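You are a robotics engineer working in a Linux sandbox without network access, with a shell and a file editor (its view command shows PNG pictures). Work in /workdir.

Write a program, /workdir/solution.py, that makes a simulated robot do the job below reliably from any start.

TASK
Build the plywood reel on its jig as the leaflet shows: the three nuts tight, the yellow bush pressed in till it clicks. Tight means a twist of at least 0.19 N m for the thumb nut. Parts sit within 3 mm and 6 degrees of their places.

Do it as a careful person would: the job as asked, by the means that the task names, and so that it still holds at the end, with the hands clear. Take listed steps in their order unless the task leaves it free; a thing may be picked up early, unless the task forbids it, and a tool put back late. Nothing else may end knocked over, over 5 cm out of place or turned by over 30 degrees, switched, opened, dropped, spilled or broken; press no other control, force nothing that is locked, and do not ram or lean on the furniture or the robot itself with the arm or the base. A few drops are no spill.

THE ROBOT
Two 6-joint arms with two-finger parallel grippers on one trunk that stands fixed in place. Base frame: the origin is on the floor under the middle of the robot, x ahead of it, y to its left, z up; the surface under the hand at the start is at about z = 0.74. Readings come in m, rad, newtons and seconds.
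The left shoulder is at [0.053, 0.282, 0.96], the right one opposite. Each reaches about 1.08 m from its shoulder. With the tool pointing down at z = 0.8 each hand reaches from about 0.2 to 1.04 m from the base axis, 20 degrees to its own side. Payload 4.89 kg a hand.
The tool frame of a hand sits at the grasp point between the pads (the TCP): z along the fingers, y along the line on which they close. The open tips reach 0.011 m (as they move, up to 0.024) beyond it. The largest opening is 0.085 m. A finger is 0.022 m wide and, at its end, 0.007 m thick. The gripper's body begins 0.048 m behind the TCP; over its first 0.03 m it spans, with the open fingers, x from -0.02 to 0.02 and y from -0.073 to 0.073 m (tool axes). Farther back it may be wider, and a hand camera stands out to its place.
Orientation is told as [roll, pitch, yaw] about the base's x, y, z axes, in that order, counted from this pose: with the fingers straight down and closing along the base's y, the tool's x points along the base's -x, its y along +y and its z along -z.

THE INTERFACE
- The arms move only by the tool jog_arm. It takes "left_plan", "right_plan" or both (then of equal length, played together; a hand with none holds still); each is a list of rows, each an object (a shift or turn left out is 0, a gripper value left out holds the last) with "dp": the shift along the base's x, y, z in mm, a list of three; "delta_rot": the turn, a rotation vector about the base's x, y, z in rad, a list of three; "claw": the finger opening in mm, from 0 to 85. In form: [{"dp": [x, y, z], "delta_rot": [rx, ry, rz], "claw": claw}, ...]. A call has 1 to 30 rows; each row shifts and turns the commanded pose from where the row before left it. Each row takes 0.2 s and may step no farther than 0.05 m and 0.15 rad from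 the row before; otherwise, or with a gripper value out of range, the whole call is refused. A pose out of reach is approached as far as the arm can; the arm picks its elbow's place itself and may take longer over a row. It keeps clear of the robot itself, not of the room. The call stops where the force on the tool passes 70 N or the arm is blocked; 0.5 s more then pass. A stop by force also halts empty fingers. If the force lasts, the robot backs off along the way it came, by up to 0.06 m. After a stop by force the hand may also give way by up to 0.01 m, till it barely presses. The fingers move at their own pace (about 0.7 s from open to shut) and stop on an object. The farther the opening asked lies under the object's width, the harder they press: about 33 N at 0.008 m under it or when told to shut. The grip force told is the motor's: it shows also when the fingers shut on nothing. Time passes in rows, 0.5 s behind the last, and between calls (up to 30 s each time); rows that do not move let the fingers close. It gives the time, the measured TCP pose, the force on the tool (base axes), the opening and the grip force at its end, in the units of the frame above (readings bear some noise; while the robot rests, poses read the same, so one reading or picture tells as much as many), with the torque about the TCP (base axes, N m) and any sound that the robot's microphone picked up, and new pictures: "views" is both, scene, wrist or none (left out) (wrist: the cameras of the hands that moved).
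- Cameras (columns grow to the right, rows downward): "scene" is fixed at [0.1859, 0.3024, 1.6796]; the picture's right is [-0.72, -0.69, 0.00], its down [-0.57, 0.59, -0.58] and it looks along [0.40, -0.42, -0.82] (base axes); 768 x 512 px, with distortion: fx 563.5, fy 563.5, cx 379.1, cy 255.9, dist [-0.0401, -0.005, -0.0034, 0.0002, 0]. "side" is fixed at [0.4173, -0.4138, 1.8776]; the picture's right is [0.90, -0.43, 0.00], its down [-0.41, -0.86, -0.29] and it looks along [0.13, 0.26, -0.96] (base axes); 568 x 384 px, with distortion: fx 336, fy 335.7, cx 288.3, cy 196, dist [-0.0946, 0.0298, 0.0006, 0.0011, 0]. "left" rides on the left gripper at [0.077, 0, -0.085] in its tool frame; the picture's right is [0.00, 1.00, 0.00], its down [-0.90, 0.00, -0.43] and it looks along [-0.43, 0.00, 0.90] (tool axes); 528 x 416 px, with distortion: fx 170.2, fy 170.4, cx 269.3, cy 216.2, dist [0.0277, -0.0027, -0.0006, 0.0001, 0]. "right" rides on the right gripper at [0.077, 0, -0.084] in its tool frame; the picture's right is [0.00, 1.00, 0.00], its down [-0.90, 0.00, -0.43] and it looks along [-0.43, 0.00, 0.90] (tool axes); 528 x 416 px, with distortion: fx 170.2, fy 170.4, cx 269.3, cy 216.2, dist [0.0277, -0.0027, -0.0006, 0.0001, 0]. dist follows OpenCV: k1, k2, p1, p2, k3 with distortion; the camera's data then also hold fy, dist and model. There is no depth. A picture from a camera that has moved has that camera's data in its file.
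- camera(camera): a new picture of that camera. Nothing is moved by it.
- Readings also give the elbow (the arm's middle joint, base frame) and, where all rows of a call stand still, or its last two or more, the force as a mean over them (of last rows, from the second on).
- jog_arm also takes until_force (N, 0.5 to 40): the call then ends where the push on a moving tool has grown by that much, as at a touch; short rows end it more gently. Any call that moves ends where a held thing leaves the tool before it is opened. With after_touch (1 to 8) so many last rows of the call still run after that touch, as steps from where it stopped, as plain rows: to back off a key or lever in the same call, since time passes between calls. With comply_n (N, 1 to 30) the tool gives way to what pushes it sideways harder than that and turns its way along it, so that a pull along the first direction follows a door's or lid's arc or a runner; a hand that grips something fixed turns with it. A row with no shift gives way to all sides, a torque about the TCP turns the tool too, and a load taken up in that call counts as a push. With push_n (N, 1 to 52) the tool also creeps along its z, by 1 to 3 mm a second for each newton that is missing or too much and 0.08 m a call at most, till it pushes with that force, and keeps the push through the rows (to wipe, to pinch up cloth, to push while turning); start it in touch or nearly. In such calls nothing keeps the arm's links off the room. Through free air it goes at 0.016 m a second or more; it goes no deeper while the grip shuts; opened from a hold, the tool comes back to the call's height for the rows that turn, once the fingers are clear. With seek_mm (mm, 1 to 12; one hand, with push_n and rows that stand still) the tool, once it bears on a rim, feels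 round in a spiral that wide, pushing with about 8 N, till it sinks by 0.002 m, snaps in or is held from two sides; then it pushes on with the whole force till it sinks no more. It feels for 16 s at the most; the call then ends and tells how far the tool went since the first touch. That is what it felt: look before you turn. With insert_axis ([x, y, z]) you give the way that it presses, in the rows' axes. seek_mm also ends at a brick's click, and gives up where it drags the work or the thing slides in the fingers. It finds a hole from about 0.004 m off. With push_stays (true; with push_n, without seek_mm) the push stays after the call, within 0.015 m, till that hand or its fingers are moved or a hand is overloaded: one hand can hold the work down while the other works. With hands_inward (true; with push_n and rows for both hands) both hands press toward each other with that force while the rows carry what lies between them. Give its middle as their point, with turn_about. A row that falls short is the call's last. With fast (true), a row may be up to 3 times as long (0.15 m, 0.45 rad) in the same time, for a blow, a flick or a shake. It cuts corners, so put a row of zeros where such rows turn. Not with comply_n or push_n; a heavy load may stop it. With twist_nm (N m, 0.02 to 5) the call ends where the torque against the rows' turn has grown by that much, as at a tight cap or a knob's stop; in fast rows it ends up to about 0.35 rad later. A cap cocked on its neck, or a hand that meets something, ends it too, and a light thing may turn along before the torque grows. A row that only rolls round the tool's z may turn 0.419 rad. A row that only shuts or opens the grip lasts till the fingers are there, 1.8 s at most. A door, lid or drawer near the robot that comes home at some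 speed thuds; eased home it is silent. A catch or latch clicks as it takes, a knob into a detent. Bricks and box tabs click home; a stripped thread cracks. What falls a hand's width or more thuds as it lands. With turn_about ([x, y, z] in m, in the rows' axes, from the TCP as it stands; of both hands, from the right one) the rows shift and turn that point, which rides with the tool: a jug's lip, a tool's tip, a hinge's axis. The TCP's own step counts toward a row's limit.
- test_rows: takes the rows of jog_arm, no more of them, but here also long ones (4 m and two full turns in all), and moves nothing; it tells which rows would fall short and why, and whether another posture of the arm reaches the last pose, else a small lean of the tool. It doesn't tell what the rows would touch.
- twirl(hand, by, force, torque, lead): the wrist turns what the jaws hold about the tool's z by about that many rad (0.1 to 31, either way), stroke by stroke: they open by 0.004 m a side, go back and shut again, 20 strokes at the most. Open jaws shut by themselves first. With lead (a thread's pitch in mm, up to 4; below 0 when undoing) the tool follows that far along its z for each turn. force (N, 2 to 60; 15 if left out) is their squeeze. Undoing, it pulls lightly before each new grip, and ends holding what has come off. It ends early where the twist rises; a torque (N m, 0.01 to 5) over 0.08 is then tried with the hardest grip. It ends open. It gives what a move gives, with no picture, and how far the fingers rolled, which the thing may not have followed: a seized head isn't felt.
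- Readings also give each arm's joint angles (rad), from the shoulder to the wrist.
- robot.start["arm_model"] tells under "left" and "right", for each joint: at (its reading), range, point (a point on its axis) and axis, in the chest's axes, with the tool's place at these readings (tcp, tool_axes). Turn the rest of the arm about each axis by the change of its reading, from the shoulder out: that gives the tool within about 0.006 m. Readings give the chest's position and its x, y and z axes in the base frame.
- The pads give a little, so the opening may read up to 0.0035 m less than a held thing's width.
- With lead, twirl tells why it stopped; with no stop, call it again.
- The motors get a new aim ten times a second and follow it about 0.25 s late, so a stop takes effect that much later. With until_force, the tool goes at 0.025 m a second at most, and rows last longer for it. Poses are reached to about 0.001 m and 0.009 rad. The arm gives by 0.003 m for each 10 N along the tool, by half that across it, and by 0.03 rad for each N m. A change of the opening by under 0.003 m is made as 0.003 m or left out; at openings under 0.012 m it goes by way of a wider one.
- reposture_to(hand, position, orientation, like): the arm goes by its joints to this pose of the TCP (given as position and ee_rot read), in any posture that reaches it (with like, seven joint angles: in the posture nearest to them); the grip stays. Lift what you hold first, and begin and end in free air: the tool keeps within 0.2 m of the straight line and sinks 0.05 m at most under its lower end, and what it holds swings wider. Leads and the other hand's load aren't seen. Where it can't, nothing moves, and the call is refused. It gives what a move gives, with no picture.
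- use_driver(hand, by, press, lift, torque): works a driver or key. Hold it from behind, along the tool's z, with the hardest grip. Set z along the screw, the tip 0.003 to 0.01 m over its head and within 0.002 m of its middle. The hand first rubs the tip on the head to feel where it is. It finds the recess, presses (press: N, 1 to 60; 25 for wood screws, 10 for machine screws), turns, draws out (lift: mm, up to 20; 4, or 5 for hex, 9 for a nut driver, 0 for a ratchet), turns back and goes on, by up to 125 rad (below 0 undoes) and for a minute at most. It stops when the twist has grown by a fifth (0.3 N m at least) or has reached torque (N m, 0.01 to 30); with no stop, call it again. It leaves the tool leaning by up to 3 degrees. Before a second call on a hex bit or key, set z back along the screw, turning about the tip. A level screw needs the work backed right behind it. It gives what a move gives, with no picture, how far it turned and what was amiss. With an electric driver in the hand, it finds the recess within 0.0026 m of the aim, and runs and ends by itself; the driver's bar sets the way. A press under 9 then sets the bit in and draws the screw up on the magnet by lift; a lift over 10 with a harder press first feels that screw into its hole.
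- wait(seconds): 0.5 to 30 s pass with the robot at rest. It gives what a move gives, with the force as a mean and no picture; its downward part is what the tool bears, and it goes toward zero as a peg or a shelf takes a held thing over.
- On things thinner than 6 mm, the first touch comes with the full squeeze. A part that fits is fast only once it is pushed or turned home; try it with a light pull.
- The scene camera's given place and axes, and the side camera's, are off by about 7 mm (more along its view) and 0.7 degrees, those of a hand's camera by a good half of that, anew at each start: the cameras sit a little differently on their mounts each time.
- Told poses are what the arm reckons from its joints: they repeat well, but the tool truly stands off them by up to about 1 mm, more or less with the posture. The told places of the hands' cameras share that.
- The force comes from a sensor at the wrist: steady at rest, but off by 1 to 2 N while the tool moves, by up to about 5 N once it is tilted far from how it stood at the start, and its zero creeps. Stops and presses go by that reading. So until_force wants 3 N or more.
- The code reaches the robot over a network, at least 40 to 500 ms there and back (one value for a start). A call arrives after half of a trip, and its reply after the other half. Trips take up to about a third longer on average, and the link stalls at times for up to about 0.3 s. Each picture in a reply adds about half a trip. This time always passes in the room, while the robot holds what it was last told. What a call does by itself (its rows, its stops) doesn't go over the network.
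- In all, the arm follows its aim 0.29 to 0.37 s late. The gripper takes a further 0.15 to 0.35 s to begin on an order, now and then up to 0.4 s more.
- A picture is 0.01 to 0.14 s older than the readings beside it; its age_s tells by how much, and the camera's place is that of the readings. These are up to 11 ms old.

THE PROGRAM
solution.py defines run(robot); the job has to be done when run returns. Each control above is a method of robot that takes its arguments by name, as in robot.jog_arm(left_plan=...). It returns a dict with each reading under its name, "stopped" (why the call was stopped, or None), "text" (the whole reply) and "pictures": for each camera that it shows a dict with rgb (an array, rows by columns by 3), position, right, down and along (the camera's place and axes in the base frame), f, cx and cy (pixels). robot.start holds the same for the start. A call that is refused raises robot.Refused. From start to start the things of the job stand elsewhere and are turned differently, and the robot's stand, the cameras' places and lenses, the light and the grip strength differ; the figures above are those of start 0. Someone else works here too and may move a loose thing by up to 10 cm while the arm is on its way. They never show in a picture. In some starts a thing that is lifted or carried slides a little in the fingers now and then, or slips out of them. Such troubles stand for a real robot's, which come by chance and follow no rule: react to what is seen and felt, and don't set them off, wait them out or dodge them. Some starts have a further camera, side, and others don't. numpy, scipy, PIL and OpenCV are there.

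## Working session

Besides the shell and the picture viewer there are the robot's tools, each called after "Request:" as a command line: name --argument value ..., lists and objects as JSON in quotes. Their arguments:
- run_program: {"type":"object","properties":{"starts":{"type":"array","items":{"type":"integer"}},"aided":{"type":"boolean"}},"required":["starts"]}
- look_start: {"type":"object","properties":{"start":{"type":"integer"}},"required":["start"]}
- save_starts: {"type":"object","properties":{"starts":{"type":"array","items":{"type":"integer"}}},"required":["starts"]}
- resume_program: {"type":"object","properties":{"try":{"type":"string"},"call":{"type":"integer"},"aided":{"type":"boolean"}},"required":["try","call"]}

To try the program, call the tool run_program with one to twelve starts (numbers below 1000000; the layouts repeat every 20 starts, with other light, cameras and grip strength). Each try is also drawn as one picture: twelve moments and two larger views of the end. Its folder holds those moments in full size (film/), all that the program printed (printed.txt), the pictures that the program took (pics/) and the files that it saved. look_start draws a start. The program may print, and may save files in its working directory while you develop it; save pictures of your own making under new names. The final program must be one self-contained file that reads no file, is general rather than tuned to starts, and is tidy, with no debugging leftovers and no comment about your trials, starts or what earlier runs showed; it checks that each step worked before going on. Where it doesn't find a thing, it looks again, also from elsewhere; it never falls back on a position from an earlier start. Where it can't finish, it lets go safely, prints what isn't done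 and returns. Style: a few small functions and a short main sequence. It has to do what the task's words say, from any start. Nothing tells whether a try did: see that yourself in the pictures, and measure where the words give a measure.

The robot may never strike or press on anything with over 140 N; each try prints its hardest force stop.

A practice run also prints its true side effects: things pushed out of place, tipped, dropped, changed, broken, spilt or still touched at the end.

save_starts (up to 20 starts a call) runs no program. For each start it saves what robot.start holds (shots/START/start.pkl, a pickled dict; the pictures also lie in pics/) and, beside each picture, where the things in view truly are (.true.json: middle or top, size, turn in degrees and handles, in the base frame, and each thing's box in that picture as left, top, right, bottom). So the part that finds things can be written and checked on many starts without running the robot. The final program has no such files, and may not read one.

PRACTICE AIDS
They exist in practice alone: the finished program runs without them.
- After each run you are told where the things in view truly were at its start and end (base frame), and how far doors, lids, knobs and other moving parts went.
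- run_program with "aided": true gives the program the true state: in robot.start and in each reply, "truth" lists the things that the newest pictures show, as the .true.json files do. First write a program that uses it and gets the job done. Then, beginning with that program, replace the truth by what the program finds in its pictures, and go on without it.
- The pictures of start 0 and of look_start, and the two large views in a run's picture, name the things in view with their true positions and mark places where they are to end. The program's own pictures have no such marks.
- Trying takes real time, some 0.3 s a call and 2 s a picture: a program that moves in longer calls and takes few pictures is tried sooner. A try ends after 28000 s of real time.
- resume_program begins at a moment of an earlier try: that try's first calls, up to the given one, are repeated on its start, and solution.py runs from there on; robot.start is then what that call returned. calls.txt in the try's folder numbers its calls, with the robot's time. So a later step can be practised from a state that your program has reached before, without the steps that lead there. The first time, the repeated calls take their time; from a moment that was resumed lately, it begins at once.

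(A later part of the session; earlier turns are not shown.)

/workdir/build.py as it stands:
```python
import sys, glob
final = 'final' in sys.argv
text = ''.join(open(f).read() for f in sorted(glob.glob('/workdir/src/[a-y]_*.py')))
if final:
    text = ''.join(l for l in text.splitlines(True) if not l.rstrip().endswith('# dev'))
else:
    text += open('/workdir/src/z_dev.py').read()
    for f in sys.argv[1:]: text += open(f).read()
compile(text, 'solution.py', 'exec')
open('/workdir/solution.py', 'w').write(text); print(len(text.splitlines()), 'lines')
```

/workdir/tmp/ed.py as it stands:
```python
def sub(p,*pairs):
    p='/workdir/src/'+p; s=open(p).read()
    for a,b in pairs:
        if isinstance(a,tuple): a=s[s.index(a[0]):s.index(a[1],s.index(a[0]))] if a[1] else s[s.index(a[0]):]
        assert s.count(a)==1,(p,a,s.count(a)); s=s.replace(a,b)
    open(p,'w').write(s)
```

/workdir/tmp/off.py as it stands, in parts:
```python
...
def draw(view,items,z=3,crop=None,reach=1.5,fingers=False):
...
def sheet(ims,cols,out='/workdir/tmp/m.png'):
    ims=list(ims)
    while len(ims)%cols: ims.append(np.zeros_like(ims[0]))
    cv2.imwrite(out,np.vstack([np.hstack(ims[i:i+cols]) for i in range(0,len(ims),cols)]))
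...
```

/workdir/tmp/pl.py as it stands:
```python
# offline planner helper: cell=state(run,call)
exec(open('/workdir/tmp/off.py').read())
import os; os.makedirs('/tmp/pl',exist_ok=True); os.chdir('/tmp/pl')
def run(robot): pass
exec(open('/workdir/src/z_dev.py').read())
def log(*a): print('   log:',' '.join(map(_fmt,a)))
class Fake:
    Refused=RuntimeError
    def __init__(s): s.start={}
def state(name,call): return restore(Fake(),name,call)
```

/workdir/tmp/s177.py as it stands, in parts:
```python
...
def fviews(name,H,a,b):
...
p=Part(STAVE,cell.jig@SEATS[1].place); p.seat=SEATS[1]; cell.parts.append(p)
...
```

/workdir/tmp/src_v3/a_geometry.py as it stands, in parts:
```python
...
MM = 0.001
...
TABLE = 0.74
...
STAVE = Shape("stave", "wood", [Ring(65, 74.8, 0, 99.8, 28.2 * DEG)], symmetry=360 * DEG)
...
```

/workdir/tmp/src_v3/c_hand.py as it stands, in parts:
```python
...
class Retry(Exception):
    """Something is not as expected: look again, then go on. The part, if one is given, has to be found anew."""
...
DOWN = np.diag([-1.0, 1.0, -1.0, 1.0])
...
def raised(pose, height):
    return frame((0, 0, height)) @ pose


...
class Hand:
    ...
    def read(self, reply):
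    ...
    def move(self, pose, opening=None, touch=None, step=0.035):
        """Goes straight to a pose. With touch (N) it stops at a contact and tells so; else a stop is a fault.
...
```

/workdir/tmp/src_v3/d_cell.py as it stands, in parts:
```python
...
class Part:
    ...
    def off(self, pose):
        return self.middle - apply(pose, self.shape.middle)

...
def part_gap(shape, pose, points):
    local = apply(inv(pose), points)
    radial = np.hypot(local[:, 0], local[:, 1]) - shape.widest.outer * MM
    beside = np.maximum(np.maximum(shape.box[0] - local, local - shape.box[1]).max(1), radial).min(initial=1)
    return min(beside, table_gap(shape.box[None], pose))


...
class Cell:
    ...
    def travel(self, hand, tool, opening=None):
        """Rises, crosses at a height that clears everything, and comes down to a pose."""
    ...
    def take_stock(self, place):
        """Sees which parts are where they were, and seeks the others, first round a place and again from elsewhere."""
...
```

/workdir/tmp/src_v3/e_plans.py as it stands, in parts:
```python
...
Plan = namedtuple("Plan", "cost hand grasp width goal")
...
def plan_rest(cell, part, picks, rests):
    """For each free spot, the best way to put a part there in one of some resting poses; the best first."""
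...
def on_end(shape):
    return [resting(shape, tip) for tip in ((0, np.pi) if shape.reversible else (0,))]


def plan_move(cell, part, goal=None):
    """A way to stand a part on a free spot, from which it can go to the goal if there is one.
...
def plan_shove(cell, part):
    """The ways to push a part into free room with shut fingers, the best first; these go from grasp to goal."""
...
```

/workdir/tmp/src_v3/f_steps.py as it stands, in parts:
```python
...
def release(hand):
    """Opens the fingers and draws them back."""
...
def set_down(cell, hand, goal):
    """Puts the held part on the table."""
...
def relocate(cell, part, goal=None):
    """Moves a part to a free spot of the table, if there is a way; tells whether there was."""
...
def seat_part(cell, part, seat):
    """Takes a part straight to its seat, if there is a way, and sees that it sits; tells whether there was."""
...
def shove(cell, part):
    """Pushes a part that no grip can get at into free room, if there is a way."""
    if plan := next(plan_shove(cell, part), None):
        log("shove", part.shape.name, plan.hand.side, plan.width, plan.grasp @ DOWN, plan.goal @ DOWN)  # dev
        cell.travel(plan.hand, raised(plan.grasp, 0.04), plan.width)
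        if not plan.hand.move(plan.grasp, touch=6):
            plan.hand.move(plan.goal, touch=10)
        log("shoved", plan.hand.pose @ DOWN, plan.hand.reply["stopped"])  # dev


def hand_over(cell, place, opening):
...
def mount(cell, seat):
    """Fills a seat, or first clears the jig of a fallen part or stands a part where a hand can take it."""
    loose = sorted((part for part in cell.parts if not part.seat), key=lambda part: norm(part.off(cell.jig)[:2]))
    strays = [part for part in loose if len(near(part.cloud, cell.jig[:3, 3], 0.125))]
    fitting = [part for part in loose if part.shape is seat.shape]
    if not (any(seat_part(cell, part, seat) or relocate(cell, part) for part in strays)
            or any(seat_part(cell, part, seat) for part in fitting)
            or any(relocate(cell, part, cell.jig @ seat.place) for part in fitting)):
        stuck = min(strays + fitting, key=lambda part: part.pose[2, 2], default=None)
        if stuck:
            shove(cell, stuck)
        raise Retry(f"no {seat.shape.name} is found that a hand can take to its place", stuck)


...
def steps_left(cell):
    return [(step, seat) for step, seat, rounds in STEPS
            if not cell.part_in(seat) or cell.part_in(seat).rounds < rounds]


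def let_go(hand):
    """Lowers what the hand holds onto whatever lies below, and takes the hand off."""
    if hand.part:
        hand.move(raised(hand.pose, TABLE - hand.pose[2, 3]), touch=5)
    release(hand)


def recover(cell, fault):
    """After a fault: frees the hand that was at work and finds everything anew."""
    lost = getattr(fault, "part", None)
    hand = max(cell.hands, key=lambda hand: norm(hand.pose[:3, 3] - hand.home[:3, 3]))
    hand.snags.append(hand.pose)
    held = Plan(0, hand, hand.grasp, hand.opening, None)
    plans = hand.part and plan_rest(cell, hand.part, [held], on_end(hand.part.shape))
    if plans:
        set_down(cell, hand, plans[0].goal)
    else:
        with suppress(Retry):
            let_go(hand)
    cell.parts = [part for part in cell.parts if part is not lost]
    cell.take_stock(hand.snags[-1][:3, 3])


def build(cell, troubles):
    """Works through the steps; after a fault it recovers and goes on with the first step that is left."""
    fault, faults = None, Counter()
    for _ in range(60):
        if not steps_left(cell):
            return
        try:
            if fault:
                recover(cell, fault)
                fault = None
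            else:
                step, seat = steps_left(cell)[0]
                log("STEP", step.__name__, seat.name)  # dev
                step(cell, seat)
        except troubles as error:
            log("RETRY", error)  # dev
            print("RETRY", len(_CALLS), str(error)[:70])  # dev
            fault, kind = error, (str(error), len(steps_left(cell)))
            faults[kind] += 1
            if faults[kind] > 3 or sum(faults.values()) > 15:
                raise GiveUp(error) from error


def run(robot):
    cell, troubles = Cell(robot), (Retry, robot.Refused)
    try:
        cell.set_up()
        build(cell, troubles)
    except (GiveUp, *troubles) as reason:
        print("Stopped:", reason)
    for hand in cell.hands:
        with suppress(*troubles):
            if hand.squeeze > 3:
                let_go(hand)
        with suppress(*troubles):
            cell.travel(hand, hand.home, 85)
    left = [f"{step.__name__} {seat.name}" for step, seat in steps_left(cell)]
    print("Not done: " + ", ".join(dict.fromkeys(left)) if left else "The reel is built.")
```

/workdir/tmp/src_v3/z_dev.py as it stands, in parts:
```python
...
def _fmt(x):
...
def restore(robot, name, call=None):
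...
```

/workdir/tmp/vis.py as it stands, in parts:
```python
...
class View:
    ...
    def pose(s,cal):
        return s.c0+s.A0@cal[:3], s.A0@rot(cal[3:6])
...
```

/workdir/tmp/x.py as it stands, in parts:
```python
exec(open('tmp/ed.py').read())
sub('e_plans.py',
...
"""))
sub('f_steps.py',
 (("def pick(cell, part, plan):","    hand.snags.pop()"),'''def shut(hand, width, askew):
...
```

```bash
cd /workdir; sed -n 1,336p src/b_vision.py
```

```text
# ---------------------------------------------------------------- pictures

def ramp(value, low, high):
    return np.clip((value - low) / (high - low), 0, 1)


def blur(image, width):
    return cv2.GaussianBlur(image.astype(np.float32), (0, 0), width)


def likeness(rgb, colour):
    """How much each pixel looks like a material, from 0 to 1."""
    red, green, blue = np.moveaxis(np.log(blur(rgb, 0.7) + 8), -1, 0)
    warm, yellow = red - green, (red + green) / 2 - blue
    light = red - np.median(red[warm <= max(-0.25, warm.min())])
    if colour == "wood":
        return ramp(warm, 0.0, 0.15) * ramp(yellow, 0.25, 0.4) * ramp(yellow, 1.1, 0.8) * ramp(light, -0.6, 1.3)
    if colour == "brass":
        return ramp(warm, -0.25, -0.05) * ramp(yellow, 0.45, 0.7) * ramp(warm - yellow / 2, 0.0, -0.12)
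    if colour == "yellow":
        return ramp(warm, -0.15, 0.0) * ramp(yellow, 0.7, 1.1)
    if colour == "table":
        return ramp(warm, -0.12, -0.24)
    if colour == "paper":
        return ramp(warm, -0.14, -0.06) * ramp(yellow, 0.45, 0.25) * ramp(light, 0.5, 0.8)
    if colour == "dark":
        return ramp(abs(warm), 0.3, 0.15) * ramp(light, 0.6, 0.3)
    return ramp(light, -1.0, 0.8) * ramp(warm, 0.25, 0.1) * ramp(yellow, 0.6, 0.4) * 2


def sample(image, pixels, method=cv2.INTER_LINEAR):
    return cv2.remap(image, pixels.astype(np.float32), None, method, borderMode=cv2.BORDER_REPLICATE)


class View:
    """One picture of a hand camera, with the pose and opening of that hand."""

    def __init__(self, picture, told, hand):
        self.picture, self.told, self.hand, self.tool = picture, told, hand, hand.pose
        self.fingers = gripper(hand.opening)[:-2] + np.array([[-MM], [MM]])
        light = blur((picture["rgb"] / 255) ** 2.2, 0.6)
        self.level = blur(light.mean(2), 1.5) + 0.02
        self.slope = [cv2.Scharr(light, -1, *order, scale=1 / 32) for order in ((1, 0), (0, 1))]
        self.depth = np.full(self.level.shape, 9, np.float32)  # how far each pixel sees

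    @property
    def camera(self):
        return self.told @ self.hand.mount

    def project(self, points, nudge=np.eye(4)):
        x, y, depth = np.moveaxis(apply(inv(self.camera @ nudge), points), -1, 0)
        x, y = (np.clip(value / np.maximum(depth, 1e-6), -2.2, 2.2) for value in (x, y))
        k1, k2, p1, p2, k3 = self.picture["dist"]
        r2 = x * x + y * y
        gain = 1 + r2 * (k1 + r2 * (k2 + r2 * k3))
        u = x * gain + 2 * p1 * x * y + p2 * (r2 + 2 * x * x)
        v = y * gain + p1 * (r2 + 2 * y * y) + 2 * p2 * x * y
        return np.stack([u * self.picture["f"] + self.picture["cx"], v * self.picture["fy"] + self.picture["cy"]], -1)

    def cells(self, pixels):
        return tuple(np.clip(pixels[..., 1 - k] + 0.5, 0, self.level.shape[k] - 1).astype(int) for k in (0, 1))

    def screened(self, points):
        """The same view, knowing that these points hide what lies behind them."""
        view, distance = copy(self), norm(points - self.camera[:3, 3], axis=1)
        for size, within in (5, 9), (9, 0.2), (13, 0.12):
            depth = np.full_like(self.depth, 9)
            np.minimum.at(depth, self.cells(self.project(points[distance < within])), distance[distance < within])
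            view.depth = np.minimum(view.depth, cv2.erode(depth, np.ones((size, size))))
        return view

    def without(self, parts):
        """The same view, blind to the edges of these parts."""
        view = copy(self)
        view.depth = self.depth.copy()
        for part in parts:
            shown = part.shape.visible(apply(inv(part.pose), self.camera[:3, 3]))[0]
            ends = part.shape.point[shown, None] + part.shape.along[shown, None] * [[-3 * MM], [3 * MM]]
            cv2.polylines(view.depth, self.project(apply(part.pose, ends)).round().astype(np.int32), False, 0, 2)
        return view

    def sees(self, points):
        """Which points lie in the picture and not behind the gripper or the screen."""
        pixels = self.project(points)
        seen = ((pixels > 3) & (pixels < np.array(self.level.shape[::-1]) - 4)).all(-1)
        seen &= norm(points - self.camera[:3, 3], axis=-1) < self.depth[self.cells(pixels)] + 8 * MM
        eye = apply(inv(self.tool), self.camera[:3, 3])
        ray = apply(inv(self.tool), points[seen]) - eye
        crossings = (self.fingers - eye)[:, :, None] / np.where(ray == 0, 1e-9, ray)
        enter, leave = crossings.min(1).max(-1), crossings.max(1).min(-1)
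        seen[seen] = ~((enter < leave) & (enter < 1) & (leave > 0)).any(0)
        return seen

    def edges(self, shape, pose, reach):
        """Seeks each visible edge sample across its edge: (sample, normal, pixel found, shift, clarity)."""
        shown, face, wall = shape.visible(apply(inv(pose), self.camera[:3, 3]))
        points = apply(pose, shape.point[shown])
        keep = self.sees(points)
        shown, points, face, wall = shown[keep], points[keep], face[keep], wall[keep]
        if not len(shown):
            return shown, np.zeros((0, 2)), np.zeros((0, 2)), np.zeros(0), np.zeros(0)
        along, walls = (vectors[shown] @ pose[:3, :3].T for vectors in (shape.along, shape.wall))
        pixels = self.project(points)
        normal = (self.project(points + 0.1 * MM * along) - pixels) @ [[0, 1], [-1, 0]]
        normal /= norm(normal, axis=1, keepdims=True) + 1e-12
        # An end face that is turned up is redder than its wall and than a hole in it.
        top = face & (shape.face[shown, 2] * pose[2, 2] > 0.8)
        lit = top & (wall | shape.hollow[shown])
        inward = np.sign(((self.project(points - 0.1 * MM * walls) - pixels) * normal).sum(1))
        shifts = np.arange(-reach - 0.5, reach + 0.6, 0.5)
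        track = pixels[:, None] + shifts[:, None] * normal[:, None]
        slope = sum(sample(self.slope[k], track, cv2.INTER_CUBIC) * normal[:, k, None, None] for k in (0, 1))
        strength = np.where(lit[:, None], slope[..., 0] * inward[:, None], norm(slope, axis=2) / 1.3)
        before, here, after = strength[:, :-2], strength[:, 1:-1], strength[:, 2:]
        contrast = here / sample(self.level, track)[:, 1:-1] * ((here > before) & (here >= after))
        merit = np.sqrt(np.clip(contrast, 0, 0.6)) * np.exp(-0.5 * (shifts[1:-1] / reach) ** 2)
        best = np.arange(len(shown)), merit.argmax(1)
        bend = np.minimum(before[best] - 2 * here[best] + after[best], -1e-9)
        shift = shifts[1:-1][best[1]] + np.clip(0.25 * (before[best] - after[best]) / bend, -0.3, 0.3)
        clarity = ramp(contrast[best], 0.03, 0.12) * np.where(top, 1, 0.5)
        return shown, normal, pixels + shift[:, None] * normal, shift, clarity


def support(shape, pose, views, within=1.0, doubt=5):
    """How well the pictures bear out the shape's edges at this pose, from 0 to 1; doubt asks for many of them."""
    found = total = 0
    for view in views:
        shown, _, _, shift, clarity = view.edges(shape, pose, within + 0.5)
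        found += (clarity / (1 + (shift / within) ** 4)).sum()
        total += np.where(shape.face[shown, 2] * pose[2, 2] > 0.8, 1, 0.5).sum()
    return found / (total + doubt)


def refine(shape, pose, views, slack, axes=np.eye(4), reaches=(5, 3, 2, 1.5), hand=None):
    """Fits the pose to the edges. Slack: how far it may shift (mm) and turn (degrees) along the axes.

    With a hand given, the way that its camera sits on its mount is fitted too.
    """
    scale = np.multiply([*slack, 5, 5, 8, 0.6, 0.6, 0.6], ([MM] * 3 + [DEG] * 3) * 2)
    pivot = frame(apply(pose, shape.middle), rotvec(axes))
    local, mount = inv(pivot) @ pose, hand and hand.mount
    x = np.zeros(12 if hand else 6)

    def moved(x, first=0):
        return frame(*np.split(x[first:first + 6] * scale[first:first + 6], 2))

    def misses(x):
        nudge = inv(hand.mount) @ mount @ moved(x, 6) if hand else np.eye(4)
        return np.concatenate([
            ((view.project(apply(pivot @ moved(x) @ local, shape.point[shown]), nudge) - found) * normal).sum(1)
            for view, (shown, normal, found, _, _) in zip(views, seen)])

    for reach in reaches:
        seen = [view.edges(shape, pivot @ moved(x) @ local, reach) for view in views]
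        clarity = np.concatenate([edges[4] for edges in seen])
        miss = misses(x)
        slopes = np.column_stack([(misses(x + 0.01 * unit) - miss) / 0.01 for unit in np.eye(len(x))])
        step = np.zeros(len(x))
        for width in np.geomspace(reach, reach / 5, 6):
            weighted = slopes.T * clarity / (1 + ((miss + slopes @ step) / width) ** 2) / (reach / 2) ** 2
            step = -np.linalg.solve(weighted @ slopes + np.eye(len(x)), weighted @ miss + x)
        x += step
        if hand:
            hand.mount = mount @ moved(x, 6)
    return pivot @ moved(x) @ local


def best_turn(flange, pose, views):
    """Turns a flange about its axis till its holes match."""
    return max((pose @ spin(angle * DEG) for angle in range(-60, 60)), key=lambda pose: support(flange, pose, views))


def settle(shape, pose, views, tilt):
    """Fits a rough pose."""
    if shape is UPPER:
        pose = best_turn(shape, refine(shape, pose, views, (5, 5, 5, tilt, tilt, 1)), views[:3])
    return refine(shape, pose, views, (4, 4, min(4, 2 * tilt), tilt, tilt, 6), reaches=(3, 2, 1.5))


def nearest(views, point, count=3):
    return sorted(views, key=lambda view: norm(view.camera[:3, 3] - point) - view.sees(point[None])[0])[:count]


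STEP = 3 * MM
ROWS, COLUMNS = np.arange(0.28, 1.16, STEP), np.arange(-0.85, 0.8, STEP)


def chart(views, colour, z):
    """A map of a material at one height: the mean over the pictures, the steepest counting most."""
    points = grid(ROWS, COLUMNS, [z]).reshape(len(ROWS), len(COLUMNS), 3).astype(np.float32)
    total = count = 0
    for view in views:
        ray = view.camera[:3, 3] - points
        weight = view.sees(points) * (ray[..., 2] / norm(ray, axis=-1)) ** 6
        total += weight * sample(likeness(view.picture["rgb"], colour), view.project(points))
        count += weight
    return (total / (count + 0.005)).astype(np.float32)


def stamp_of(shape, rest):
    """The shape seen from above, 1 mm a pixel, as weights: plus inside it and minus around it."""
    cloud = apply(rest, shape.cloud)
    half = int(norm(cloud[:, :2], axis=1).max() / MM) + 8
    span = np.arange(-half, half + 1) * MM
    points = grid(span, span, spread(cloud[:, 2].min(), cloud[:, 2].max(), 3 * MM))
    inside = shape.contains(apply(inv(rest), points)).reshape(len(span), len(span), -1).any(2).astype(np.float32)
    around = cv2.dilate(inside, cv2.getStructuringElement(cv2.MORPH_ELLIPSE, (13, 13))) - inside
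    return inside / inside.sum() - around / around.sum()


def peaks(image, stamp, yaws, allowed, count):
    """Where a stamp matches a chart best: a list of (score, shift and turn on the table)."""
    half = len(stamp) // 2
    span = np.arange(-(half // 3), half // 3 + 1) * STEP / MM
    points = grid(span, span, [0]).reshape(len(span), len(span), 3)
    soft = blur(stamp, 1.2) * (STEP / MM) ** 2
    scores = np.array([cv2.filter2D(image, -1, sample(soft, apply(spin(-yaw), points)[..., 1::-1] + half))
                       for yaw in yaws])
    best = scores.max(0) * allowed
    rows, columns = np.nonzero((best == cv2.dilate(best, np.ones((5, 5)))) & (best > 0.08))
    order = np.argsort(-best[rows, columns])[:count]
    return [(best[i, j], frame((ROWS[i], COLUMNS[j], 0), (0, 0, yaws[scores[:, i, j].argmax()])))
            for i, j in zip(rows[order], columns[order])]


def resting(shape, tip=0.0):
    """The shape on the table, its middle over the origin, tipped about the y axis."""
    pose = frame(turn=(0, tip, 0)) @ frame(-shape.middle)
    return frame((0, 0, TABLE - apply(pose, shape.cloud)[:, 2].min())) @ pose


def on_table(shape, views, ground, count, tip=0.0):
    """Likely poses of a shape that stands on the table, or lies tipped on it, each with its score."""
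    rest = resting(shape, tip)
    yaws = np.arange(-180, 180, 8) * DEG if shape is STAVE or tip else [0.0]
    image = chart(views, shape.colour, TABLE + (shape.widest.outer if tip else shape.widest.top) * MM)
    return [(score, place @ rest) for score, place in peaks(image, stamp_of(shape, rest), yaws, ground, count)]


def on_chart(points):
    cells = np.round((points[:, :2] - [ROWS[0], COLUMNS[0]]) / STEP).astype(int)
    return tuple(cells.clip(0, [len(ROWS) - 1, len(COLUMNS) - 1]).T)


# ---------------------------------------------------------------- fallen parts

class Clues:
    """What one view says for an edge of a thing of some colour, at any place and in any direction."""

    def __init__(self, view, colour):
        self.view, self.eye, self.depth = view, view.camera[:3, 3], view.depth.copy()
        self.depth[[0, -1]] = self.depth[:, [0, -1]] = 0
        for box in view.fingers:
            corners = view.project(apply(view.tool, grid(*box.T)))
            cv2.fillConvexPoly(self.depth, cv2.convexHull(corners.round().astype(np.int32)), 0)
        mirror = colour == "steel"
        self.tint = cv2.dilate(ramp(likeness(view.picture["rgb"], colour) + mirror, 0.05, 0.3), np.ones((5, 5)))
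        strength = np.array([norm(view.slope[0] * np.cos(way) + view.slope[1] * np.sin(way), axis=2)
                             for way in np.arange(6) * 30 * DEG])
        self.edges = ramp(strength / view.level, 0.04, 0.2) * ramp(strength / (strength.max(0) + 1e-6), 0.8, 0.95)
        self.soften(1.5)

    def soften(self, width):
        plain = 0.15 * (1 - blur(self.tint, width)) + 0.03
        self.maps = np.array([(blur(edges, width) - blur(edges, 3 * width)) * (1 + width / 1.5) - plain
                              for edges in self.edges * self.tint])

    def at(self, points, along=None):
        pixels, distance = self.view.project(points), norm(points - self.eye, axis=-1)
        cells = self.view.cells(pixels)
        if along is None:
            value = self.maps.max(0)[cells]
        else:
            du, dv = np.moveaxis(self.view.project(points + MM * along) - pixels, -1, 0)
            value = self.maps[(np.round(np.arctan2(du, -dv) / (30 * DEG)).astype(int) % 6, *cells)]
        return value * (distance < self.depth[cells]) * 0.3 / distance


def leading(merit, count):
    return np.argsort(-merit)[:count]


def guesses(shape, clues, spots, count):
    """Turns and middles that each lay some edge of the shape along an edge seen at one of the spots."""
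    spots = spots[leading(sum(clue.at(spots) for clue in clues), 3000)]
    ways = Rotation.random(40, random_state=RANDOM)
    merit = sum(clue.at(np.repeat(spots[:, None], len(ways), 1), ways.apply(UP)) for clue in clues)
    chosen = RANDOM.choice(leading(merit.max(1), 600), count)
    edge = RANDOM.choice(np.flatnonzero(~shape.smooth | (RANDOM.random(len(shape.smooth)) < 0.15)), count)
    wall, along = shape.wall[edge], shape.along[edge] * RANDOM.choice([-1, 1], (count, 1))
    rolls = Rotation.from_rotvec(RANDOM.uniform(-np.pi, np.pi, (count, 1)) * UP)
    turns = (ways[merit.argmax(1)[chosen]] * rolls).as_matrix() @ np.stack([wall, np.cross(along, wall), along], 1)
    return turns, spots[chosen] + np.einsum("nij,nj->ni", turns, shape.middle - shape.point[edge])


def merit_of(shape, edges, clues, turns, middles):
    """How much the clues speak for the shape at each of many poses."""
    if len(turns) > 2000:
        batches = zip(np.array_split(turns, 10), np.array_split(middles, 10))
        return np.concatenate([merit_of(shape, edges, clues, *batch) for batch in batches])
    point, face, wall, along = (vectors[edges] @ turns.transpose(0, 2, 1) for vectors in
                                (shape.point - shape.middle, shape.face, shape.wall, shape.along))
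    point += middles[:, None]
    merit = -3 * np.maximum((TABLE - point[..., 2].min(1)) / (5 * MM) - 1, 0)
    for clue in clues:
        ray = clue.eye - point
        a, b = ((normal * ray).sum(-1) / norm(ray, axis=-1) for normal in (face, wall))
        shown = np.where(shape.smooth[edges], abs(a + b) < 0.5, (a > 0) | (b > 0) & ~shape.hollow[edges])
        merit += (shown * clue.at(point, along)).sum(1)
    return merit


def lying(shape, views, ground, place, within):
    """Likely poses of a shape that lies any way round a place: many guesses climb toward the clues."""
    clues = [Clues(view, shape.colour) for view in views]
    spots = place + RANDOM.normal(size=(1000000, 3)) * RANDOM.uniform(0.03, within, (1000000, 1))
    spots[:, 2] = TABLE + RANDOM.uniform(0.05, 0.4, len(spots)) ** 2
    turns, middles = guesses(shape, clues, spots[ground[on_chart(spots)] > 0], 16000)
    for width, rounds, keep, crowd in (3, 0, 1500, 1500), (3, 10, 500, 25), (2, 20, 160, 10), (1.2, 40, 6, 1):
        for clue in clues:
            clue.soften(width)
        judge = partial(merit_of, shape, RANDOM.permutation(len(shape.point))[:int(160 / width) + 30], clues)
        merit = judge(turns, middles)
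        for _ in range(rounds):
            stride = RANDOM.uniform(0.3, 2.2, (len(merit), 1)) * width * MM
            shift, turn = RANDOM.normal(size=(2, len(merit), 3)) * stride
            turned = Rotation.from_rotvec(1.5 * turn / norm(shape.box[1] - shape.middle)).as_matrix() @ turns
            tried = judge(turned, middles + shift)
            up = tried > merit
            turns[up], middles[up], merit[up] = turned[up], (middles + shift)[up], tried[up]
        kept = [k for k in leading(merit, 1500)
                if ((norm(middles - middles[k], axis=1) < 0.015) & (merit > merit[k])).sum() < crowd][:keep]
        turns, middles = turns[kept], middles[kept]
    return [frame(middle, rotvec(turn)) @ frame(-shape.middle) for turn, middle in zip(turns, middles)]
```

```bash
cd /workdir; cat > tmp/s177b.py <<'E'
src=open('/workdir/tmp/s177.py').read()
exec(src.split("cell=state(")[0])
cell=state('900_start177',0); H={h.side:h for h in cell.hands}
views=fviews('033_start177',H,213,224); A=cell.parts[-1]
sheet([draw(v,[(STAVE,A.pose)],crop=320) for v in views],5)
t=time.time(); print(plan_move(cell,A)); print(time.time()-t)
t=time.time(); p=next(plan_shove(cell,A),None); print(p and (p.cost,p.hand.side,_fmt(p.grasp@DOWN),_fmt(p.goal@DOWN))); print(time.time()-t)
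B=cell.parts[-2]
t=time.time(); print(plan_move(cell,B)); print(time.time()-t)
t=time.time(); p=next(plan_shove(cell,B),None); print(p and (p.cost,p.hand.side,_fmt(p.grasp@DOWN),_fmt(p.goal@DOWN))); print(time.time()-t)
E
python3 tmp/s177b.py 2>&1 | cut -c1-250
```

```text
   log: plan_move stave [0.663 -0.003 0.770] 0 0
None
15.159098386764526
(np.float64(-21.10958713621184), 'left', '<737.2 6.4 788.0|0.0 0.0 -15.0>', '<631.9 34.6 788.0|0.0 0.0 -15.0>')
21.631375312805176
   log: plan_move stave [0.792 0.031 0.751] 0 0
None
1.4611647129058838
(np.float64(-9.693599584373196), 'right', '<780.1 -41.0 767.8|0.0 0.0 90.0>', '<780.1 68.0 767.8|0.0 0.0 90.0>')
18.21755576133728
```

View /workdir/tmp/m.png

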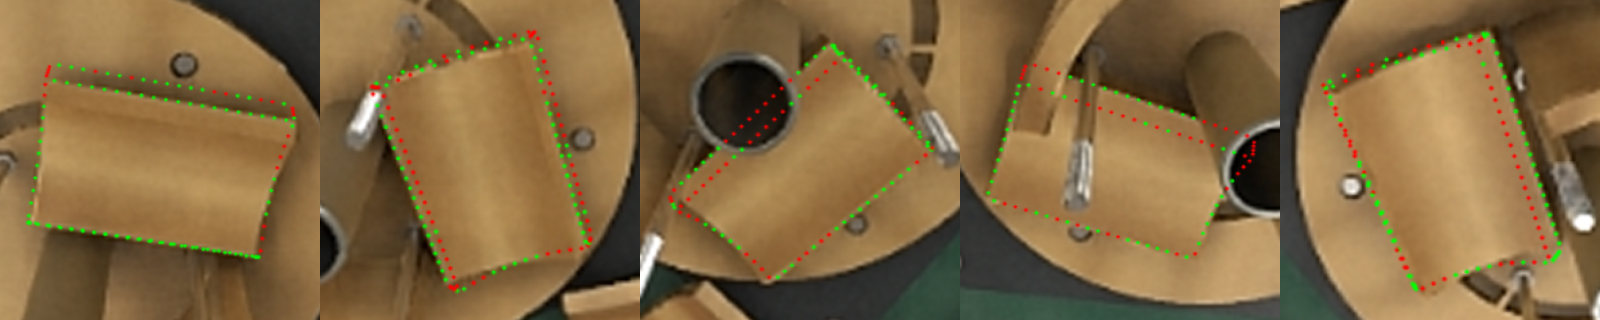

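```bash
cd /workdir; cat > tmp/ed8.py <<'E'
exec(open('tmp/ed.py').read())
sub('f_steps.py',
('''    """Pushes a part that no grip can get at into free room, if there is a way."""
''','''    """Pushes a part that no grip can get at into free room, if there is a way; then it has to be found anew."""
'''),
('''        log("shoved", plan.hand.pose @ DOWN, plan.hand.reply["stopped"])  # dev
''','''        log("shoved", plan.hand.pose @ DOWN, plan.hand.reply["stopped"])  # dev
        raise Retry(f"a {part.shape.name} lies where no grip can get at it", part)
'''),
('''    if not (any(seat_part(cell, part, seat) or relocate(cell, part) for part in strays)
            or any(seat_part(cell, part, seat) for part in fitting)
            or any(relocate(cell, part, cell.jig @ seat.place) for part in fitting)):
        stuck = min(strays + fitting, key=lambda part: part.pose[2, 2], default=None)
        if stuck:
            shove(cell, stuck)
        raise Retry(f"no {seat.shape.name} is found that a hand can take to its place", stuck)
''','''    goal = cell.jig @ seat.place
    if any(seat_part(cell, part, seat) or relocate(cell, part) for part in strays):
        return
    for part in strays:
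        shove(cell, part)
        if part_gap(seat.shape, goal, part.cloud) < 2 * MM:
            raise Retry(f"a {part.shape.name} blocks the seat of {seat.name}", part)
    if any(seat_part(cell, part, seat) for part in fitting) or any(relocate(cell, part, goal) for part in fitting):
        return
    fitting.sort(key=lambda part: part.pose[2, 2])
    for part in fitting:
        shove(cell, part)
    raise Retry(f"no {seat.shape.name} is found that a hand can take to its place", *fitting[:1])
'''),
('''def let_go(hand):
    """Lowers what the hand holds onto whatever lies below, and takes the hand off."""
    if hand.part:
        hand.move(raised(hand.pose, TABLE - hand.pose[2, 3]), touch=5)
    release(hand)
''','''def let_go(cell, hand):
    """Stands what the hand holds on a free spot or, failing that, on whatever lies below; takes the hand off."""
    held = Plan(0, hand, hand.grasp, hand.opening, None)
    if plans := hand.part and plan_rest(cell, hand.part, [held], on_end(hand.part.shape)):
        set_down(cell, hand, plans[0].goal)
        return
    with suppress(Retry):
        if hand.part:
            hand.move(raised(hand.pose, TABLE - hand.pose[2, 3]), touch=5)
        release(hand)
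'''),
('''    held = Plan(0, hand, hand.grasp, hand.opening, None)
    plans = hand.part and plan_rest(cell, hand.part, [held], on_end(hand.part.shape))
    if plans:
        set_down(cell, hand, plans[0].goal)
    else:
        with suppress(Retry):
            let_go(hand)
    cell.parts''','''    let_go(cell, hand)
    cell.parts'''),
('''    for _ in range(60):''','''    for _ in range(90):'''),
('''sum(faults.values()) > 15''','''sum(faults.values()) > 24'''),
('''    for hand in cell.hands:
        with suppress(*troubles):
            if hand.squeeze > 3:
                let_go(hand)
        with suppress(*troubles):
            cell.travel(hand, hand.home, 85)
''','''    for hand in 2 * cell.hands:  # twice, as the first go may meet trouble
        with suppress(*troubles):
            if hand.squeeze > 3:
                let_go(cell, hand)
            cell.travel(hand, hand.home, 85)
'''))
E
python3 tmp/ed8.py; grep -n "def mount" -A22 src/f_steps.py
```

```text
193:def mount(cell, seat):
194-    """Fills a seat, or first clears the jig of a fallen part or stands a part where a hand can take it."""
195-    loose = sorted((part for part in cell.parts if not part.seat), key=lambda part: norm(part.off(cell.jig)[:2]))
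196-    strays = [part for part in loose if len(near(part.cloud, cell.jig[:3, 3], 0.125))]
197-    fitting = [part for part in loose if part.shape is seat.shape]
198-    goal = cell.jig @ seat.place
199-    if any(seat_part(cell, part, seat) or relocate(cell, part) for part in strays):
200-        return
201-    for part in strays:
202-        shove(cell, part)
203-        if part_gap(seat.shape, goal, part.cloud) < 2 * MM:
204-            raise Retry(f"a {part.shape.name} blocks the seat of {seat.name}", part)
205-    if any(seat_part(cell, part, seat) for part in fitting) or any(relocate(cell, part, goal) for part in fitting):
206-        return
207-    fitting.sort(key=lambda part: part.pose[2, 2])
208-    for part in fitting:
209-        shove(cell, part)
210-    raise Retry(f"no {seat.shape.name} is found that a hand can take to its place", *fitting[:1])
211-
212-
213-def inspect(cell, seat):
214-    """Looks everything over before the upper flange hides the barrel."""
215-    cell.part_in(seat).rounds += 1
```

```bash
cd /workdir; sed -i 's/if faults\[kind\] > 3 or/if faults[kind] > 5 or/' src/f_steps.py; cat > tmp/t_177.py <<'E'


def _dev(robot):
    cell = restore(robot, "900_start177", 0)
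    cell.parts.pop()
    cell.take_stock(np.array([0.66, 0.0, 0.9]))
    try:
        build(cell, (Retry, robot.Refused))
    except GiveUp as r:
        print("Stopped:", r)
    print([f"{step.__name__} {seat.name}" for step, seat in steps_left(cell)])
E
python3 build.py tmp/t_177.py; sed -n 124,134p runs/033_start177/calls.txt
```

```text
1549 lines
124 329.7 s jog_arm
125 330.8 s jog_arm
126 333.2 s jog_arm
127 334.2 s jog_arm
128 335.9 s jog_arm
129 338.9 s jog_arm
130 341.6 s jog_arm
131 343.4 s jog_arm
132 344.3 s jog_arm
133 345.9 s jog_arm
134 346.9 s jog_arm
```

Request:
resume_program --try "033_start177" --call 130

```text
start 177: the program crashed; ended at 386 s after 24 calls; force stops 0; side effects: none; picture: runs/034_start177/film.png
truly, at the start (base frame, m): barrel stave middle [0.573, 0.295, 0.796], turned 0.0 degrees; barrel stave middle [0.573, 0.195, 0.796], turned 0.0 degrees; barrel stave middle [0.635, 0.295, 0.796], turned 0.0 degrees; barrel stave middle [0.635, 0.195, 0.796], turned 0.0 degrees; barrel stave middle [0.697, 0.295, 0.796], turned 0.0 degrees; barrel stave middle [0.697, 0.195, 0.796], turned 0.0 degrees; arbor tube middle [0.569, 0.398, 0.79], turned -136.0 degrees; upper reel flange middle [0.652, -0.432, 0.759], turned 100.0 degrees; thumb nut middle [0.45, -0.102, 0.75], turned -113.0 degrees; thumb nut middle [0.623, -0.211, 0.75], turned -78.0 degrees; thumb nut middle [0.429, -0.465, 0.75], turned -110.0 degrees; arbor bush middle [0.769, 0.156, 0.752], turned -42.0 degrees; lower reel flange middle [0.625, -0.05, 0.818], turned -90.0 degrees
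truly, at the end (base frame, m): barrel stave middle [0.573, 0.295, 0.796], turned 0.0 degrees; barrel stave middle [0.573, 0.195, 0.796], turned 0.0 degrees; barrel stave middle [0.635, 0.295, 0.796], turned 0.0 degrees; barrel stave middle [0.751, -0.082, 0.769], turned 149.0 degrees; barrel stave middle [0.697, 0.295, 0.796], turned 0.0 degrees; barrel stave middle [0.792, 0.031, 0.751], turned 164.0 degrees; arbor tube middle [0.624, -0.051, 0.806], turned -137.0 degrees; upper reel flange middle [0.652, -0.432, 0.759], turned 100.0 degrees; thumb nut middle [0.45, -0.102, 0.75], turned -113.0 degrees; thumb nut middle [0.623, -0.211, 0.75], turned -78.0 degrees; thumb nut middle [0.429, -0.465, 0.75], turned -110.0 degrees; arbor bush middle [0.769, 0.156, 0.752], turned -42.0 degrees; lower reel flange middle [0.625, -0.051, 0.818], turned -90.0 degrees; leaflet middle [0.96, -0.144, 0.873], turned -81.0 degrees
) / DEG, merit, support(shape, pose, close + bare))  # dev
    ~~~^^^^^^^^^^^^^^^^^^^^^^^^^^^^^^^^^^^^^^^^^^^^^^^^^^^^^^^^^^^^^^^^^^^^^^^^^^^^^^^^^^^^^^^^^^^^^^^^^^^^^^^^^^^^^^^^^^^^^^^^^^^
  File "solution.py", line 1498, in log
    if _CELL: _SNAP[len(_CALLS)] = _state(_CELL[-1])
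                                   ~~~~~~^^^^^^^^^^^
  File "solution.py", line 1502, in _state
    parts=[(p.shape.name, p.pose, p.seat and p.seat.name) for p in c.parts], held={h.side: (c.parts.index(h.part), h.grasp) for h in c.hands if h.part})
                                                                                            ~~~~~~~~~~~~~^^^^^^^^
ValueError: <<run_path>.Part object at 0x7fd6ee93b360> is not in list

During handling of the above exception, another exception occurred:

Traceback (most recent call last):
  File "solution.py", line 1535, in run
    log("CRASH", traceback.format_exc()[-900:]); print(_LOG[-1][-300:])
    ~~~^^^^^^^^^^^^^^^^^^^^^^^^^^^^^^^^^^^^^^^^
  File "solution.py", line 1498, in log
    if _CELL: _SNAP[len(_CALLS)] = _state(_CELL[-1])
                                   ~~~~~~^^^^^^^^^^^
  File "solution.py", line 1502, in _state
    parts=[(p.shape.name, p.pose, p.seat and p.seat.name) for p in c.parts], held={h.side: (c.parts.index(h.part), h.grasp) for h in c.hands if h.part})
                                                                                            ~~~~~~~~~~~~~^^^^^^^^
ValueError: <<run_path>.Part object at 0x7fd6ee93b360> is not in list

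During handling of the above exception, another exception occurred:

Traceback (most recent call last):
  File "solution.py", line 1537, in run
    pickle.dump(dict(calls=_CALLS, state=_state(_CELL[-1]), snaps=_SNAP, start={k: v for k, v in robot.start.items() if k in ("arm_model", "chest position", "truth")}), open("log.pkl", "wb"))
                                         ~~~~~~^^^^^^^^^^^
  File "solution.py", line 1502, in _state
    parts=[(p.shape.name, p.pose, p.seat and p.seat.name) for p in c.parts], held={h.side: (c.parts.index(h.part), h.grasp) for h in c.hands if h.part})
                                                                                            ~~~~~~~~~~~~~^^^^^^^^
ValueError: <<run_path>.Part object at 0x7fd6ee93b360> is not in list
```

```bash
cd /workdir; python3 - <<'E'
s=open('tmp/t_177.py').read().replace("    cell.parts.pop()\n","    cell.parts.pop()\n    for h in cell.hands: h.part = None\n    print([(h.side, h.opening) for h in cell.hands])\n")
open('tmp/t_177.py','w').write(s)
E
python3 build.py tmp/t_177.py; sed -n 143,156p runs/033_start177/calls.txt | tr '\n' ';'
```

```text
1551 lines
143 358.7 s jog_arm;144 360.1 s jog_arm;145 361.0 s jog_arm;146 362.1 s jog_arm;147 364.6 s jog_arm;148 365.6 s jog_arm;149 367.4 s jog_arm;150 370.3 s jog_arm;151 373.1 s jog_arm;152 375.0 s jog_arm;153 376.1 s jog_arm;154 380.2 s jog_arm;155 381.2 s jog_arm;156 383.8 s jog_arm;
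```

Request:
resume_program --try "033_start177" --call 153

```text
start 177: the program ran to its end; ended at 5616 s after 1682 calls; force stops 0; side effects: dm stave1 on the floor; picture: runs/035_start177/film.png
truly, at the start (base frame, m): barrel stave middle [0.573, 0.295, 0.796], turned 0.0 degrees; barrel stave middle [0.573, 0.195, 0.796], turned 0.0 degrees; barrel stave middle [0.635, 0.295, 0.796], turned 0.0 degrees; barrel stave middle [0.635, 0.195, 0.796], turned 0.0 degrees; barrel stave middle [0.697, 0.295, 0.796], turned 0.0 degrees; barrel stave middle [0.697, 0.195, 0.796], turned 0.0 degrees; arbor tube middle [0.569, 0.398, 0.79], turned -136.0 degrees; upper reel flange middle [0.652, -0.432, 0.759], turned 100.0 degrees; thumb nut middle [0.45, -0.102, 0.75], turned -113.0 degrees; thumb nut middle [0.623, -0.211, 0.75], turned -78.0 degrees; thumb nut middle [0.429, -0.465, 0.75], turned -110.0 degrees; arbor bush middle [0.769, 0.156, 0.752], turned -42.0 degrees; lower reel flange middle [0.625, -0.05, 0.818], turned -90.0 degrees
truly, at the end (base frame, m): barrel stave middle [0.567, -0.084, 0.806], turned -150.0 degrees; barrel stave middle [0.315, -0.422, 0.009], turned 108.0 degrees; barrel stave middle [0.681, -0.018, 0.806], turned 30.0 degrees; barrel stave middle [0.681, -0.083, 0.806], turned -30.0 degrees; barrel stave middle [0.624, -0.117, 0.806], turned -91.0 degrees; barrel stave middle [0.625, 0.016, 0.806], turned 90.0 degrees; arbor tube middle [0.624, -0.051, 0.806], turned -137.0 degrees; upper reel flange middle [0.652, -0.432, 0.759], turned 100.0 degrees; thumb nut middle [0.45, -0.102, 0.75], turned -113.0 degrees; thumb nut middle [0.596, -0.21, 0.75], turned -89.0 degrees; thumb nut middle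 [0.429, -0.465, 0.75], turned -110.0 degrees; arbor bush middle [0.77, 0.158, 0.752], turned -33.0 degrees; leaflet middle [0.96, -0.144, 0.873], turned -81.0 degrees; lower reel flange middle [0.625, -0.051, 0.818], turned -90.0 degrees
[('left', 13.1), ('right', 85.1)]
RETRY 136 the fingers met something on their way to the stave
RETRY 266 the stave is not where it was
RETRY 407 the stave is not where it was
RETRY 630 the stave slipped out of the fingers
RETRY 755 a stave lies where no grip can get at it
RETRY 888 a stave lies where no grip can get at it
RETRY 1071 no stave is found that a hand can take to its place
RETRY 1191 no stave is found that a hand can take to its place
RETRY 1314 no stave is found that a hand can take to its place
RETRY 1437 no stave is found that a hand can take to its place
RETRY 1560 no stave is found that a hand can take to its place
RETRY 1682 no stave is found that a hand can take to its place
Stopped: no stave is found that a hand can take to its place
['mount stave 6', 'inspect stave 6', 'mount upper flange', 'mount nut 1', 'mount nut 2', 'mount nut 3', 'tighten nut 1', 'tighten nut 2', 'tighten nut 3', 'tighten nut 1', 'tighten nut 2', 'tighten nut 3', 'mount bush', 'press bush']
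retries 12 real 6117 s
```

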